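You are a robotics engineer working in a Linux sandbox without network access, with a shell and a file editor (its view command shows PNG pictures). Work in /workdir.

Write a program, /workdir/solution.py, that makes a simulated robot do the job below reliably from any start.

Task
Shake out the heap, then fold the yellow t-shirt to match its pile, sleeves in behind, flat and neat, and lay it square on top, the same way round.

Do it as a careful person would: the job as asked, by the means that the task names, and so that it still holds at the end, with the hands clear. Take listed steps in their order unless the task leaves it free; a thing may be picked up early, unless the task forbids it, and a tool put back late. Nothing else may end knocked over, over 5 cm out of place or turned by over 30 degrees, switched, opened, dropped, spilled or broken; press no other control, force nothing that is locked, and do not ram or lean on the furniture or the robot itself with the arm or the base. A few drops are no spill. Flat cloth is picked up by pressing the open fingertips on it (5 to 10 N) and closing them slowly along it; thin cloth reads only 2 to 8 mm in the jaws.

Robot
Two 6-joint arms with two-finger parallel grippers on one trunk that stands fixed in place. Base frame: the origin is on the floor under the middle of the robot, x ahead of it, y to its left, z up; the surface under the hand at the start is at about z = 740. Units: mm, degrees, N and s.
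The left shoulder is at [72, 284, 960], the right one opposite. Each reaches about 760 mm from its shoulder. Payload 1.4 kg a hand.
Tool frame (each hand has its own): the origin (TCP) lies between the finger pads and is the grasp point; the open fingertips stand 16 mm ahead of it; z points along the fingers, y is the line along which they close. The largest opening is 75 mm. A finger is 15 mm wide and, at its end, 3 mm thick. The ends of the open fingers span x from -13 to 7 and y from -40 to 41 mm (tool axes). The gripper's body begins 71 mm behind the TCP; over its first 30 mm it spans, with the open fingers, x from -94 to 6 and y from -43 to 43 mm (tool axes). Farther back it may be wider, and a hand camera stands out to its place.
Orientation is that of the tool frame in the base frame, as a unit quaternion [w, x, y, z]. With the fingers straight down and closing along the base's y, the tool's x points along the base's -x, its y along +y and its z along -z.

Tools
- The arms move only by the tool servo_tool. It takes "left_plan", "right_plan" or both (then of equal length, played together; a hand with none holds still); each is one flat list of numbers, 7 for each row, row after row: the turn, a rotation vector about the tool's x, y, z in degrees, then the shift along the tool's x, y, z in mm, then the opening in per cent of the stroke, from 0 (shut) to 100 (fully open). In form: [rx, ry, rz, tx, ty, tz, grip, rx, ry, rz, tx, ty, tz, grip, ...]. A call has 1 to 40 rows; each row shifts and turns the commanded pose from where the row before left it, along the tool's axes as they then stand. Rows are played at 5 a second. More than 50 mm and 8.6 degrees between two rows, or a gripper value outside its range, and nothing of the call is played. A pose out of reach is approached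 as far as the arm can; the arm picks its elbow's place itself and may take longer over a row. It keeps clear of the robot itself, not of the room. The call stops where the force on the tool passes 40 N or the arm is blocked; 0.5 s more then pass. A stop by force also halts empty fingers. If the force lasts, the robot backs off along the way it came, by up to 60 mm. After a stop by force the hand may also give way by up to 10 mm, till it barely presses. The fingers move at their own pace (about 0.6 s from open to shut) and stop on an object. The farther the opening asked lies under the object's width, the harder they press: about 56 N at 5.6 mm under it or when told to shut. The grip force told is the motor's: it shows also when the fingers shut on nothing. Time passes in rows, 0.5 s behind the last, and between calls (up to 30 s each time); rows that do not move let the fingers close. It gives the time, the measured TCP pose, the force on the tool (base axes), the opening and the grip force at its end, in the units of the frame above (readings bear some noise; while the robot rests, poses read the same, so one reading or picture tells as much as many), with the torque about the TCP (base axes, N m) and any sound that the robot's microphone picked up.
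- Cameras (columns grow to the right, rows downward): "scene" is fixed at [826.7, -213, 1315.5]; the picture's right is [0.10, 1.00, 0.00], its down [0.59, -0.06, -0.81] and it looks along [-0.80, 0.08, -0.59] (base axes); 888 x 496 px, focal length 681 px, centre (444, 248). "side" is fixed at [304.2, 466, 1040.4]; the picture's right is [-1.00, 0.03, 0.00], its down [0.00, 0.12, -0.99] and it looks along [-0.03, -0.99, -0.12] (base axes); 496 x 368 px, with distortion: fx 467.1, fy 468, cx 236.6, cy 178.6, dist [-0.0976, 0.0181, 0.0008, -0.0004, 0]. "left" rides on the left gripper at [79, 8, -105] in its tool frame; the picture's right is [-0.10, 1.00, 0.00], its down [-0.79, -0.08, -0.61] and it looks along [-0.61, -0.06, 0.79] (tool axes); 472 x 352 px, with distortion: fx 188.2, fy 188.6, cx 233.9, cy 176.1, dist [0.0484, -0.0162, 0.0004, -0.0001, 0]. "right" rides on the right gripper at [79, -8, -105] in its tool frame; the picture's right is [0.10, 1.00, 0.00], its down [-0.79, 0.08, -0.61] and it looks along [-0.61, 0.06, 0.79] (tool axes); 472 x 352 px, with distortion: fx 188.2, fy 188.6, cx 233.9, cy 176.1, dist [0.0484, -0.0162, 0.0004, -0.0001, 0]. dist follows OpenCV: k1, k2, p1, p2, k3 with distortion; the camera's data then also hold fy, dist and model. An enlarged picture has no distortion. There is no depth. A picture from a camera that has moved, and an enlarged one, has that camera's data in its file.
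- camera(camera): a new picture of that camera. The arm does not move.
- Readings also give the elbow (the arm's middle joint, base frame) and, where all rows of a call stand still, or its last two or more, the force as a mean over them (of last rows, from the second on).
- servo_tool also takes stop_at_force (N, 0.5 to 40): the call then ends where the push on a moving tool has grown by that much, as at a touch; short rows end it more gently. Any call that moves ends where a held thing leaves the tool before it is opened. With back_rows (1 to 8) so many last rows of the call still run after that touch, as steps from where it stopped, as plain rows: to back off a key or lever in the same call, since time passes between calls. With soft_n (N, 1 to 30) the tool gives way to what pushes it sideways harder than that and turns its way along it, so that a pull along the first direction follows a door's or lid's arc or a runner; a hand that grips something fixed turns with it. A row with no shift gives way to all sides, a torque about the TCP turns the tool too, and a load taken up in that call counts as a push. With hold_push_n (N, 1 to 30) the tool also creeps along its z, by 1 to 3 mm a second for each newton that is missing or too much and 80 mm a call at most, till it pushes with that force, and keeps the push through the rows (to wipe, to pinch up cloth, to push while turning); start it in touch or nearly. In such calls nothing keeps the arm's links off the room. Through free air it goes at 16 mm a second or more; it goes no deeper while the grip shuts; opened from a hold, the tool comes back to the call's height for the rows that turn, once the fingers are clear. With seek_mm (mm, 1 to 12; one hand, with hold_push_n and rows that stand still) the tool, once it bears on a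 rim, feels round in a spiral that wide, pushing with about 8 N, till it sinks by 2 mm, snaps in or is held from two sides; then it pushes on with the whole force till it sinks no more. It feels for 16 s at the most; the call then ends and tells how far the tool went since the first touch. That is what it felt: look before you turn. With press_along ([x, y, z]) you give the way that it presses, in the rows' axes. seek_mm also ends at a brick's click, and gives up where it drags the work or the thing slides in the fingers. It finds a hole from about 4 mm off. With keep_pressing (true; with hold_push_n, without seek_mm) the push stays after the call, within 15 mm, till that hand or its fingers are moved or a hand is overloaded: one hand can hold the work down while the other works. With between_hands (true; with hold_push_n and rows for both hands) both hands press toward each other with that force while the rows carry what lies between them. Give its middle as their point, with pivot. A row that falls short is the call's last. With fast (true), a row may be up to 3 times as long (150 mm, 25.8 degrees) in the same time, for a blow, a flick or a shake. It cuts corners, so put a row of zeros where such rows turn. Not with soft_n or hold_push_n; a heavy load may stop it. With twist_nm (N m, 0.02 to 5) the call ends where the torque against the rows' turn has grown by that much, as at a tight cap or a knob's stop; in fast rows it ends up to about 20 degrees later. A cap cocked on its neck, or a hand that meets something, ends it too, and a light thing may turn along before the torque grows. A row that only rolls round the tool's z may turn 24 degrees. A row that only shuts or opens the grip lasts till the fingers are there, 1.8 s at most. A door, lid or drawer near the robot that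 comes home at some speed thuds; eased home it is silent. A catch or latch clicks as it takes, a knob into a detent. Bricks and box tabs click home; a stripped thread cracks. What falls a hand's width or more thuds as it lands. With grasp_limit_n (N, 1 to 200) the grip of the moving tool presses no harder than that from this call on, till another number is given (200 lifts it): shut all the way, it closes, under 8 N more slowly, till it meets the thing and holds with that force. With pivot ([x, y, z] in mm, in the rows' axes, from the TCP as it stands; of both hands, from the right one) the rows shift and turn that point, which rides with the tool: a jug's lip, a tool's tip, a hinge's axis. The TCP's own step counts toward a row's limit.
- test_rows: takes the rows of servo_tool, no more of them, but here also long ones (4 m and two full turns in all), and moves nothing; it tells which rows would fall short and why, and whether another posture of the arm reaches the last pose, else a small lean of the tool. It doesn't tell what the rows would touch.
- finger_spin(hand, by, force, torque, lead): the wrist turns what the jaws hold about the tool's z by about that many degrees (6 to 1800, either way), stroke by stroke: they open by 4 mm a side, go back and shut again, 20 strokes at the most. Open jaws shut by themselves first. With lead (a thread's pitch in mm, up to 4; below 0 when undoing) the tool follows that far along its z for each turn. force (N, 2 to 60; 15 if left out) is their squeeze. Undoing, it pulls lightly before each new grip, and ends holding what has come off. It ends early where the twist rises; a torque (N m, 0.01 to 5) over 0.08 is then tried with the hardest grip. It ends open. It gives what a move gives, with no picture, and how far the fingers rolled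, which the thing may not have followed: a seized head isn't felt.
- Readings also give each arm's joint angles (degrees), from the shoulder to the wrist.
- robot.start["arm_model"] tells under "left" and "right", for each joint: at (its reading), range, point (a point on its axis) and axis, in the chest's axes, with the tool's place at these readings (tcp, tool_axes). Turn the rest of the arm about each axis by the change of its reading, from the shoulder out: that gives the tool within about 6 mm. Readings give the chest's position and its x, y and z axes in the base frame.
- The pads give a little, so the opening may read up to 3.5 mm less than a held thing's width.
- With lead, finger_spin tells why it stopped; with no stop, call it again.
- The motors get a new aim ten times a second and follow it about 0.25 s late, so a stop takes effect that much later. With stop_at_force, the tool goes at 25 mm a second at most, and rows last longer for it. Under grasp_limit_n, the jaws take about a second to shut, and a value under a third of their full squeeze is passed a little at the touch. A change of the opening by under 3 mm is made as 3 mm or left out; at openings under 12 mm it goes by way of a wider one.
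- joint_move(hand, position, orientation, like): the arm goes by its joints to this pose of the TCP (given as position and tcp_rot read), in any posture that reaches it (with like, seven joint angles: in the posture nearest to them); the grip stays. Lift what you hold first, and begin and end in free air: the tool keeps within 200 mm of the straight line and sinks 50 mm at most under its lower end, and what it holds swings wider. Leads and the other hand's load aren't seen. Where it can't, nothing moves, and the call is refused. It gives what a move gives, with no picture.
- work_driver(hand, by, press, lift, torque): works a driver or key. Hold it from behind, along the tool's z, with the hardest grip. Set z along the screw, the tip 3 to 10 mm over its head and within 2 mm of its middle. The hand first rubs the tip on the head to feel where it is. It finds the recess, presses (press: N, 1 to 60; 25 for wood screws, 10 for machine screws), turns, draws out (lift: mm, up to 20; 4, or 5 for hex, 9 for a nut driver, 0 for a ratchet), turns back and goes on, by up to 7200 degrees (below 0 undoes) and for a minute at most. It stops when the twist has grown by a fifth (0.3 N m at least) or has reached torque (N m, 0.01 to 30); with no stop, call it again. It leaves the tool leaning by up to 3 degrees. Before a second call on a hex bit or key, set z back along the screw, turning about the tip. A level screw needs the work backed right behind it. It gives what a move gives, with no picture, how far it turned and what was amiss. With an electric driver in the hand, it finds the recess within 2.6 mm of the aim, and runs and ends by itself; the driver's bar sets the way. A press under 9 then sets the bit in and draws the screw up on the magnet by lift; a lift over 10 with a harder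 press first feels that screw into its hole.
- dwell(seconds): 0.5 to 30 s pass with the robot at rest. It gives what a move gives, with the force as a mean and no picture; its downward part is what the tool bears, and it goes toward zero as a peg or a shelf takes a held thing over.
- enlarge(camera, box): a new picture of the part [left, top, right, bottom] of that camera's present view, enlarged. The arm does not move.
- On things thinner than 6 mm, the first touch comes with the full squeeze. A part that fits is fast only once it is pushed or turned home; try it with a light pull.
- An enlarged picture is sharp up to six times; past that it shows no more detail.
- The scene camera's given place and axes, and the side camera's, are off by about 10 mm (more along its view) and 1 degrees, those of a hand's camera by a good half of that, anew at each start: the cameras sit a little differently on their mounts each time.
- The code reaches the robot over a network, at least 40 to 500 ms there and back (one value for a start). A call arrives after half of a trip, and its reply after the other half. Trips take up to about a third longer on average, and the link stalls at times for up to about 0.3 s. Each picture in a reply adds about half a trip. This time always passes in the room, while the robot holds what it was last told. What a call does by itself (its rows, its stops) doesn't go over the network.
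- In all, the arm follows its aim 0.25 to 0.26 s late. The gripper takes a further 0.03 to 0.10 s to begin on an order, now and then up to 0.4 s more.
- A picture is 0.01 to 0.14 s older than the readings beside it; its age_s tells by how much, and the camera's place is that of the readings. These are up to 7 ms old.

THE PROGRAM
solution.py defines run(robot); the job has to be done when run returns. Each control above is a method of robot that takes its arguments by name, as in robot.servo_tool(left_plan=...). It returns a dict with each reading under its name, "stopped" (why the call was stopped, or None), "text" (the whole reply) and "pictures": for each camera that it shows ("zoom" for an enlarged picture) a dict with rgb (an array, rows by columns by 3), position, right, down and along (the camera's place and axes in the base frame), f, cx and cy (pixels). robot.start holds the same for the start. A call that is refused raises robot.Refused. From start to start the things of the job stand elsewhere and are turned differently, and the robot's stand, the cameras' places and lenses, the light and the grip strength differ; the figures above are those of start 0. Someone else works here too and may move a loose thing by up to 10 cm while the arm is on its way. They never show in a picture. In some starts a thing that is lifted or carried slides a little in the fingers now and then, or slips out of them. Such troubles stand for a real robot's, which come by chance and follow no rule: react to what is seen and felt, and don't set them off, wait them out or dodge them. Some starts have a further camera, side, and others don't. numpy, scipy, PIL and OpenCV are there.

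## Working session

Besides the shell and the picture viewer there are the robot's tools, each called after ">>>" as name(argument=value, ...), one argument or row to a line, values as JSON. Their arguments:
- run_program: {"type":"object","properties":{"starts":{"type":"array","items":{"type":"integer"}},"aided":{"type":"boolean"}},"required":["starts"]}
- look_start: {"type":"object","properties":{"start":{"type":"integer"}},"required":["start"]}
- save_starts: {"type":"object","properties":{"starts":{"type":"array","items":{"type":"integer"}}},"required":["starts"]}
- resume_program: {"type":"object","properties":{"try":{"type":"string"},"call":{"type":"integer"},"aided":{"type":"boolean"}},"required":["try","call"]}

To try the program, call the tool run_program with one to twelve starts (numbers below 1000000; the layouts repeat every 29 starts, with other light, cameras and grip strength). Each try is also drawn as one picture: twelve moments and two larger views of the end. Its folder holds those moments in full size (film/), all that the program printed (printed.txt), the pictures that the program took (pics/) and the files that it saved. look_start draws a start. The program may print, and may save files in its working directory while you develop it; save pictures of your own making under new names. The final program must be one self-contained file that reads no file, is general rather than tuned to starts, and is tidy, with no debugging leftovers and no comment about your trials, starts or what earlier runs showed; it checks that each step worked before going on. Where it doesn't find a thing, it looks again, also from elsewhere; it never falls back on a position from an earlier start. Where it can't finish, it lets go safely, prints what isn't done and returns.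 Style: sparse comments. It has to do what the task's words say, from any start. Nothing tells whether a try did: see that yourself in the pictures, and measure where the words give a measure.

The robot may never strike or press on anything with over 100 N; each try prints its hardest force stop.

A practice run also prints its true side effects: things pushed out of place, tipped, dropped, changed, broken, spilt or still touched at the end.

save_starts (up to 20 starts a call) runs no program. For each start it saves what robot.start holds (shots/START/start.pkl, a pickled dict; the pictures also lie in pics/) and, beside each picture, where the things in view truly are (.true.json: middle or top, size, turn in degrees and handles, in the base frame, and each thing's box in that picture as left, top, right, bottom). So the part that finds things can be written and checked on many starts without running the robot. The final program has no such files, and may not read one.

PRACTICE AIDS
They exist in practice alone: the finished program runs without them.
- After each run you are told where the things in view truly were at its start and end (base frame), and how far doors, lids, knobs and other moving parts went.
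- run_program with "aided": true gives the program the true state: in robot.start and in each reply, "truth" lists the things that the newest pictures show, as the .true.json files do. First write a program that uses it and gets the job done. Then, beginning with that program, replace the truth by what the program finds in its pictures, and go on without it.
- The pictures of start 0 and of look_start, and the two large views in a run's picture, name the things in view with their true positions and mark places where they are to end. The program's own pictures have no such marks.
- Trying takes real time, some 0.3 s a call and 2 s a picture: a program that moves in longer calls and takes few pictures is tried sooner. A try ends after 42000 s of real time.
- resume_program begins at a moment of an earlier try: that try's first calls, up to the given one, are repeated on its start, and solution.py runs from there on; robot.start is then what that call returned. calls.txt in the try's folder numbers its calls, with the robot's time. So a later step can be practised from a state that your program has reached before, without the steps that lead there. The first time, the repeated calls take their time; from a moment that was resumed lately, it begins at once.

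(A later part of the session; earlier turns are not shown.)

```bash
cd /workdir/dev && ls && wc -l p_*.py dv.py e61.py ../solution.py && cat e61.py
```

```text
M10.pkl
M13.pkl
M19.pkl
M21.pkl
M27.pkl
M28.pkl
MM10.pkl
MM13.pkl
MM19.pkl
MM21.pkl
MM27.pkl
MM28.pkl
X10.pkl
X19.pkl
X21.pkl
all.sh
ba.py
ba2.py
dv.py
e1.py
e10.py
e11.py
e12.py
e14.py
e15.py
e16.py
e17.py
e2.py
e21.py
e22.py
e23.py
e24.py
e25.py
e26.py
e28.py
e29.py
e3.py
e31.py
e32.py
e33.py
e34.py
e35.py
e37.py
e38.py
e39.py
e4.py
e40.py
e41.py
e42.py
e43.py
e45.py
e46.py
e47.py
e48.py
e5.py
e50.py
e51.py
e52.py
e60.py
e61.py
ed.py
fake.py
fakeviews.json
kin.py
ld.py
lib0.py
mcache.pkl
mk.py
mo.py
newcal.pkl
old
p_geo.py
p_hands.py
p_job.py
p_rig.py
p_see.py
pics.py
piles.pkl
probe.pkl
sc.py
sh.py
st.py
t.py
t_b19.py
t_bench.py
t_c53.py
t_c54.py
t_c55.py
t_c56.py
t_cal.py
t_cal2.py
t_col.py
t_fit.py
t_gap.py
t_guard.py
t_lay.py
t_lv.py
t_meas.py
t_newcal.py
t_pile.py
t_red.py
t_seg.py
t_tri.py
t_tri2.py
t_tri3.py
t_tri4.py
t_view.py
two.py
vis.py
   288 p_geo.py
   275 p_hands.py
   386 p_job.py
   177 p_rig.py
   238 p_see.py
   163 dv.py
    16 e61.py
  1545 ../solution.py
  3088 total

VARIANT = (35, 100, 0)


def run(robot):
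    global VARIANT
    g, _ = begin(robot)
    VARIANT = {0: (35, 100, 0), 6: (55, 0, 0), 7: (8, 100, 0), 9: (55, 0, 40), 10: (35, 100, 0), 21: (35, 40, 0)}.get(g.robot.number, VARIANT)
    try:
        g.learn_bench()
        g.make_room()
        g.stack(g.fold())
    except Failed as failure:
        say("GAVE UP", failure)
        g.release()
    say("END", g.robot.t, "home", uv(g.home.middle), "pile", uv(g.pile.middle), g.home.turn_to(g.pile))
```

```bash
cd /workdir/dev && cat p_job.py
```

```text
# ---------------------------------------------------------------- pushing a stack

GYRATION = 77.0


def as_complex(xy):
    return xy[0] + 1j * xy[1]


def as_point(z):
    return np.stack([np.real(z), np.imag(z)], -1)


def pushed(middle, collar, size, side, lever, travel):
    """A stack pushed on one side, lever mm left of its middle: its middle and collar, and the finger's place and way (all complex)."""
    turn = -travel * lever / GYRATION ** 2
    facing = collar * 1j ** side
    middle = middle + travel * np.sinc(turn / 2 / np.pi) * facing * np.exp(1j * (turn / 2 - lever / 370))
    facing = facing * np.exp(1j * turn)
    return middle, collar * np.exp(1j * turn), middle + facing * (1j * lever - 8 - size[1 - side % 2] / 2), facing


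def best_push(pile, goal, mm, degrees, margin):
    """The first of at most two pushes that bring the pile nearest to goal, or None if it is near enough."""
    pushes = np.array(list(itertools.product(range(4), range(-54, 55, 9), range(15, 230, 15)))).T

    def miss(middle, collar):
        return (abs(middle - as_complex(goal.middle)) / mm) ** 2 + (np.angle(collar / as_complex(goal.collar), deg=True) / degrees) ** 2

    def outcomes(*place):
        cost = 0.7 + (pushes[2] / 250) ** 2
        for share in (0, 0.5, 1):
            middle, collar, finger, facing = pushed(*place, pile.size, *pushes[:2], share * pushes[2])
            out = finger - as_complex(BASE["right"])
            askew = abs(np.angle(facing / out, deg=True)) > np.interp(abs(out), [560, 700], [100, 45])
            cost = cost + 1e4 * (askew | (abs(out) > 718) | (share * sample(margin, as_point(middle)) < share * 58))
        return middle, collar, cost

    now = as_complex(pile.middle), as_complex(pile.collar)
    middle, collar, cost = outcomes(*now)
    allowed = np.nonzero(cost < 1e4)[0]
    *later, more = outcomes(middle[allowed, None], collar[allowed, None])
    totals = cost[allowed] + np.minimum(miss(middle, collar)[allowed], (more + miss(*later)).min(1))
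    return pushes[:, allowed[totals.argmin()]] if len(allowed) and totals.min() < miss(*now) else None


# ---------------------------------------------------------------- the job

WIDTH = 178.0


class Job(Hands):
    home = None

    def spot(self, along, inset):
        return self.along * along + self.into * (self.edge + inset)

    def learn_bench(self):
        views = self.calibrate()
        self.note("views", "cal", views)
        top, raised = TopView(views), TopView(views, 30)
        surface = pieces(grown(grown(top.surely_table, -4), 4))[0]
        self.front = front_edge(surface)
        self.into, self.along, self.edge = self.front[:2], left_of(self.front[:2]), self.front[2]
        self.margin = -distances(inside(cv2.convexHull(outline(surface).astype(np.float32))[:, 0]))
        found = [m for m in pieces(raised.cloth, 9000) if (raised.yellow & m).sum() > 0.7 * m.sum()]
        if len(found) < 2:
            raise Failed("the heap and the pile were not both found")
        pile = max(found, key=lambda m: Box(m, self.into).fill + (raised.blue & m).sum() * 1e-3)
        heap = next(m for m in found if m is not pile)
        self.middle = GRID[heap].mean(0)
        clutter = ~top.table & (top.quality > 0.2) & (GRID @ self.into > self.edge + 50) & (GRID @ self.along < self.middle @ self.along)
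        self.clutter = grown(grown(clutter & ~grown(heap, 45), -6), 6)
        self.home = self.pile = self.find(GRID[pile].mean(0), self.level)

    def find(self, xy, height, collar=None):
        """Measures a folded stack near xy, looking again from elsewhere if it is not well in view."""
        for aside in (0, 0, 90, -180):
            xy = xy + aside * self.along
            try:
                views = self.inspect(xy)
                self.note("views", "find", views)
                box = measure(views, xy, height, collar)
            except Failed:
                continue
            self.note("box", box)
            if np.linalg.norm(box.middle - xy) < 50 and min(box.size) > 135:
                return box
            xy = box.middle
        raise Failed("the folded shirts are not to be seen")

    def look_at_shirt(self, xy=None):
        self.middle = self.middle if xy is None else xy
        for xy in (self.middle, self.spot(60, 150), self.spot(250, 200)):
            views = self.survey(xy)
            self.note("views", "shirt", views)
            top = TopView(views, 4)
            found = pieces(top.cloth & ~grown(self.clutter, 10) & ~grown(self.pile.mask, 14), 9000)
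            if found:
                self.mask = min(found, key=lambda m: np.linalg.norm(GRID[m] - self.middle, axis=1).min())
                self.middle, self.print_up = GRID[self.mask].mean(0), (top.red & self.mask).sum() > 40
                self.views = views
                self.cloth = GRID[self.mask & (GRID @ self.into > self.edge + 6)]
                return self.note("checkpoint")
        raise Failed("the shirt is not to be seen")

    def release(self):
        """Puts down what the hands hold and clears them."""
        held = [h for h in BASE if self.grip[h] < 5 and self.holding(h)]
        if any(self.target(h)[0][2] > TABLE + 170 for h in held):
            self.take_line()
            rows = [self.line(self.spot(along, 180), height, self.into) for along, height in ((210, 330), (70, 100))]
            with suppress(Failed):
                self.go(speed=40, **self.both(rows))
        self.go(**{h: [(None, None, 60, 2)] for h in BASE})
        for clear in (lambda: self.rise(*BASE), self.clear_left, lambda: self.park("right"), self.clear_left):
            with suppress(Failed):
                clear()

    def attempt(self, step, *arguments):
        """Runs a step, and tells whether it went through; after a failure the hands are clear."""
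        try:
            step(*arguments)
            return True
        except Failed as failure:
            self.note("FAILED", failure)
            self.release()
            return False

    # -- the pile

    def draw_pile(self, goal, within):
        for _ in range(3):
            if np.linalg.norm(self.pile.middle - goal) < within:
                return
            self.attempt(self.draw, self.pile.middle, goal)
            self.pile = self.find(goal, self.level)

    def push_pile(self, goal, mm, degrees, height):
        for _ in range(5):
            push = best_push(self.pile, goal, mm, degrees, self.margin)
            if push is None:
                return
            place = as_complex(self.pile.middle), as_complex(self.pile.collar)
            middle, collar, finger, facing = (as_point(z) for z in pushed(*place, self.home.size, *push[:2], np.linspace(0, push[2], 8)))
            self.note("push", push, uv(middle[-1]), 45 - heading(collar[-1]))
            self.attempt(self.shunt, list(zip(finger, facing)))
            self.pile = self.find(middle[-1], height, collar[-1])

    def make_room(self):
        """Pushes the pile along the table, as far as it can be fetched from, if it stands where the shirt has to lie."""
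        for shift in np.arange(350 - (GRID[self.pile.mask] @ self.along).min(), 35, -10):
            goal = self.pile.middle + shift * self.along
            if np.linalg.norm(goal - BASE["right"][:2]) < 730 and sample(self.margin, goal[None])[0] > 72:
                return self.push_pile(self.pile.moved(goal, 0), 26, 40, self.level)

    # -- shaking out

    def first_free(self, inset, width, room):
        """How far along the table a line across it keeps that much room to the other things."""
        for along in range(-140, 100, 10):
            if not sample(self.clutter, np.linspace(self.spot(along - room, inset), self.spot(along - room, inset + width), 40)).any():
                return along
        raise Failed("there is no room for the shirt")

    def lane(self, along, inset, angle, length):
        """Where the middle of the held edge starts and ends: between the pile and the other things, and within reach."""
        limit = (GRID[self.pile.mask] @ self.along).min() + 15
        first = max(self.first_free(inset - 150, 380, 45), min(along, int(limit - length - 25)))
        for along, nearer in itertools.product(range(first, 120, 15), (0, 15, 30, 60)):
            across, end = toward(heading(self.into) - angle), self.spot(along, inset - nearer)
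            start = end + left_of(across) * np.clip(limit - along, length + 25, length + 65)
            rows = [self.line(start, length + 50, across), self.line(end, 5, across), self.line(end - 20 * across, 70, across)]
            if all(lean_for("left", *row["left"][:2], self.front) is not None for row in rows) and self.possible(**self.both(rows)):
                return start, end
        raise Failed("there is no room to lay the shirt out")

    def shake_and_lay(self, along, inset, angle, step):
        """Lifts what both hands hold, stretches and shakes it, and draws it out over the table, away from the pile."""
        across, length = toward(heading(self.into) - angle), HEM[1]
        self.take_line()
        now = {h: self.target(h)[0] for h in BASE}
        over = self.spot(230, min(inset + 20, 600 - self.edge))
        shift = np.r_[(over - (now["left"] + now["right"])[:2] / 2) * 0.3, 140]
        path = lambda *points: self.both([self.line(xy, height, across) for xy, height in points])
        self.go(speed=55, **self.both([{h: (now[h] + shift, None, None) for h in BASE}, self.line(over, length + 40, across)]))
        self.stretch(over, length + 40, across, step)
        self.note("hung", *BASE)
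        if not self.holding(*BASE):
            raise Failed("the shirt slipped out of the fingers")
        self.go(speed=140, turn=20, **path(*[(over, length + lift) for lift in (120, 25, 120, 25, 50)]))
        length = np.interp(self.apart, [300, 400], [length, length - 70])
        start, end = self.lane(along, inset, angle, length)
        way = unit(end - start)
        self.note("lane", uv(start), uv(end), self.apart)
        self.go(speed=25, **path((start, length + 50)))
        self.go(speed=42, **path((start + way * 12, length - 50), (end - way * length * 0.6, length * 0.42), (end - way * 50, 28), (end, 6)))
        self.note("laid", *BASE)
        self.let_go(left=-across * 0.5, right=way * 0.5)
        self.clear_left()
        self.middle = end - way * length / 2

    def turn_heap(self):
        """Turns the heap till its print faces away from the pile, so that the shirt will come down on its face."""
        for _ in range(3):
            red = np.vstack([v.on_plane(np.argwhere((classes(v)[..., 2] > 0.5) & v.clear)[:, ::-1], 25) for v in self.views]) - self.middle
            red = red[np.linalg.norm(red, axis=1) < 120]
            turn = wrap(heading(-self.along) - heading(np.median(red, axis=0))) if len(red) > 15 else 180
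            self.note("heap", len(red), turn)
            if abs(turn) < 25:
                return
            self.twist(self.middle, turn)
            self.look_at_shirt()

    def open_heap(self, slant):
        self.turn_heap()
        way = unit(self.into - slant * self.along)
        left, right = extreme(self.cloth, -way), extreme(self.cloth, way)
        self.pinch(left=Grip(left, toward(radial("left", left) + 90), 0, 25), right=Grip(right, way, 0, 45, -40))
        self.shake_and_lay(-70, np.clip(530 - self.edge, 125, 180), 3, 50)

    def lay_by_end(self, down):
        """Takes the two corners at the end that down points to and lays the shirt again."""
        far = left_of(down) * np.sign(left_of(down) @ self.into)
        end = self.cloth[self.cloth @ down > (self.cloth @ down).max() - 130]
        self.pinch(left=Grip(extreme(end, down - far, 36), down), right=Grip(extreme(end, down + far, 26), down + far, 11, 60, -20 * np.sign(down @ self.along)))
        self.shake_and_lay(-95, 190, 14, 20)

    def lay_again(self, shape, tries):
        try:
            if self.mask.sum() < 0.38 * shape.area().sum():
                self.open_heap((1, -1, 0)[tries % 3])
            else:
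                self.lay_by_end(shape.down if shape.misfit(POINTS[:, 1] > 230) < 9 else self.along)
        except OutOfReach:
            way = 70 * unit(self.spot(150, 100) - self.middle)
            self.slide(self.middle, self.middle + way, heading(way) + 90, 0)

    def flatten(self):
        """Lays the shirt out until it lies flat on its face."""
        for tries in range(5):
            self.look_at_shirt()
            shape = fit_shirt(self.mask, heading(self.along))
            sleeves = min(self.half_width(shape, sign, 60, 170) for sign in (1, -1))
            self.note("fit", shape.misfit(PART != "sleeve"), sleeves, shape.misfit(POINTS[:, 1] > 230), self.mask.sum() / shape.area().sum(), self.print_up, uv(shape.neck), uv(shape.down * 100))
            if shape.misfit(PART != "sleeve") < 7 and sleeves > 165 and self.mask.sum() > 0.88 * shape.area().sum():
                if self.print_up:
                    raise Failed("face up")
                return shape
            self.attempt(self.lay_again, shape, tries)
        raise Failed("the shirt could not be laid out flat")

    # -- folding

    def half_width(self, shape, sign, top, bottom):
        """How far the cloth reaches out on one side, between two levels below the neck."""
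        across, down = (shape.local(GRID[self.mask]) * [sign, 1]).T
        return np.percentile([across[abs(down - level) < 5].max(initial=0) for level in range(top, bottom, 10)], 70)

    def fold_edge(self, shape, sign, xy, normal, line, arch, rise):
        """Takes the edge at xy and turns it over a line that far from the shirt's middle."""
        self.note("edge", uv(xy), shape.local(xy), line)
        self.pinch(right=Grip(xy, normal, 11, 35))
        across, down = shape.local(self.position("right")[:2] - self.shift["right"]) * [sign, 1]
        self.note("held at", across, down)
        self.turn_over(sign * shape.across, shape.place((sign * (2 * line - across), down - rise)) + self.shift["right"], arch)

    def drag(self, shape, way, turn, lead):
        """Slides the shirt by a point ahead of its middle and so far to one side that it also turns; gives its new place."""
        self.note("drag", uv(way), turn)
        before, length = self.middle, np.linalg.norm(way)
        per_mm = np.degrees(length / (135 ** 2 + lead ** 2))
        lever = np.clip(turn / per_mm, -90, 90) * abs(unit(way) @ shape.across)
        start = before + unit(way) * lead - left_of(unit(way)) * lever
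        spin = rot(UP, lever * per_mm)[:2, :2]
        self.attempt(self.slide, start, before + way + spin @ (start - before), heading(shape.down), lever * per_mm)
        self.look_at_shirt(before + way)
        return Shape(self.middle + spin @ (shape.neck - before), spin @ shape.down)

    def bring_to_front(self, shape, side):
        """Draws the shirt to the table's front edge, where both hands reach it; side is the one that still lies open."""
        limit = (GRID[self.pile.mask] @ self.along).min()
        goal = self.spot(max(min(105, limit - 225), self.first_free(20, 200, 30) + HEM[1] / 2), 115)
        for _ in range(2):
            way = goal - shape.place((0, HEM[1] / 2))
            if np.linalg.norm(way) > 30:
                shape = refit(self.drag(shape, way, wrap(heading(-self.along) - heading(shape.down)), 70), self.mask, side)
        return shape

    def fold_side(self, shape, sign, line, first):
        """Turns one side in: first the corner of the hem, then the sleeve, which takes the rest along."""
        corners = 0
        for _ in range(6):
            outward, local = sign * shape.across, shape.local(GRID[self.mask]) * [sign, 1]
            sleeve, skirt = (local[:, 0] > 135) & (local[:, 1] < 215), (local[:, 0] > 112) & (local[:, 1] > 320)
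            overhang = self.edge + 14 - (GRID[self.mask][sleeve | skirt] @ self.into).min(initial=1e4)
            self.note("side", sign, sleeve.sum(), skirt.sum(), overhang, [self.half_width(shape, sign, a, a + 60) for a in (50, 140, 230, 320)], uv(shape.neck), uv(shape.down * 100))
            if overhang > 0:
                shape = refit(self.drag(shape, (overhang + 18) * self.into, 0, 80), self.mask, 0 if first else sign)
                continue
            if skirt.sum() >= 40 and corners < 3:
                corner = extreme(GRID[self.mask][local[:, 1] > 280], outward + 0.8 * shape.down, 28)
                self.attempt(self.fold_edge, shape, sign, corner, unit(outward + 0.25 * shape.down), 84 - 7 * corners, 1.0, 18)
                corners += 1
            elif sleeve.sum() >= 60:
                normal = unit(outward - 0.17 * shape.down)
                self.attempt(self.fold_edge, shape, sign, extreme(GRID[self.mask][sleeve], normal, 28), normal, line + 7, 0.8, 8)
            else:
                return shape
            self.look_at_shirt()
            shape = refit(shape, self.mask, -sign) if first else shape
        raise Failed("a side of the shirt would not stay folded")

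    def fold_in_half(self, strip):
        """Turns the collar end of the strip over onto its hem end."""
        down, far = -strip.collar, strip.across * np.sign(strip.across @ self.into)
        out = {"left": -far, "right": far}
        self.pinch(**{h: Grip(extreme(self.cloth, out[h] - down, 26), 0.3 * out[h] - down, 14) for h in BASE})
        first = {h: self.position(h)[:2] for h in BASE}
        tips = {h: [extreme(self.cloth, out[h] + side * down, 26) + self.shift[h] for side in (-1, 1)] for h in BASE}
        aside = np.mean([(hem - shoulder) @ far for shoulder, hem in tips.values()])
        way = {h: down * ((shoulder + hem - 2 * first[h]) @ down + 4) + far * aside for h, (shoulder, hem) in tips.items()}
        rows = []
        for a in np.radians([35, 65, 95, 125, 150, 168, 180]):
            points = {h: at(first[h] + way[h] * (1 - np.cos(a)) / 2, 18 + (0.37 * way[h] @ down - 18) * np.sin(a)) for h in BASE}
            rows.append(self.pair(points))
        self.go(speed=36, **self.both(rows))
        self.note("halved", *BASE)
        self.note("snap")
        self.let_go(**{h: unit(down + 0.6 * out[h]) for h in BASE})
        self.note("snap")
        self.clear_left()

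    def fold(self):
        shape = self.flatten()
        far = np.sign(shape.across @ self.into)
        shape = self.bring_to_front(self.fold_side(shape, -far, WIDTH / 2, True), far)
        shape = self.fold_side(shape, far, np.clip(WIDTH - self.half_width(shape, -far, 60, 200), 80, 98), False)
        self.note("box", Box(self.mask, -shape.down))
        return self.halve(Box(self.mask, -shape.down))

    def halve(self, strip):
        for _ in range(3):
            self.attempt(self.fold_in_half, strip)
            self.look_at_shirt(strip.middle - 90 * strip.collar)
            strip = Box(self.mask, strip.collar)
            if strip.size[1] < HEM[1] - 60:
                return self.find(strip.middle, 22, -strip.collar)
        raise Failed("the shirt could not be folded in half")

    # -- stacking

    def draw_onto(self, pack, pile):
        """Takes the folded shirt by the ends of its fold and draws it up over the pile's collar edge, low so that it stays shut."""
        self.mask, self.cloth = pack.mask, GRID[pack.mask]
        near = pack.across * np.sign(pack.across @ -self.into)
        out = {"left": near, "right": -near}
        self.pinch(**{h: Grip(extreme(self.cloth, out[h] - pack.collar, 30) - 4 * out[h], 0.15 * out[h] - pack.collar, 10, 20) for h in BASE})
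        local = {h: np.array([pack.across, pack.collar]) @ (self.position(h)[:2] - self.shift[h] + 5 * out[h] - pack.middle) for h in BASE}
        self.note("held at", local["left"], local["right"])
        rows, travel = [], np.linalg.norm(pile.middle - pack.middle)
        for short, height in ((travel - 12, 10), (215, 45), (150, 58), (80, 48), (30, 30), (-4, 14)):
            box = pack.between(pile, min(1.0, (travel - short) / (travel - 100)))
            box.middle = box.middle + (short - (box.middle - pile.middle) @ pile.collar) * pile.collar
            rows.append(self.pair({h: at(box.place(*local[h]) + self.shift[h], self.level + height) for h in BASE}, pack.turn_to(box)))
        self.go(speed=20, **self.both(rows))
        self.note("laid", *BASE)
        self.note("snap")
        self.let_go(**{h: unit(0.4 * out[h] - pile.collar) for h in BASE})
        self.clear_left()

    def stack(self, pack):
        """Both hands are needed to move the folded shirt, so the pile is brought to where both reach."""
        self.pile = self.find(self.pile.middle, self.level)
        beside = pack.middle - 240 * pack.collar
        beside += self.into * max(0, self.edge + 100 - beside @ self.into)
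        self.draw_pile(self.spot(beside @ self.along + 45, 105), 45)
        self.push_pile(pack.moved(beside + 100 * (self.along + self.into), 0), 130, 7, self.level)
        self.draw_pile(beside, 28)
        self.note("checkpoint")
        self.draw_onto(self.find(pack.middle, 22, pack.collar), self.pile)
        self.pile = self.find(self.pile.middle, self.level + 14, self.pile.collar)
        self.note("checkpoint")
        self.push_pile(self.home, 22, 14, self.level + 14)
```

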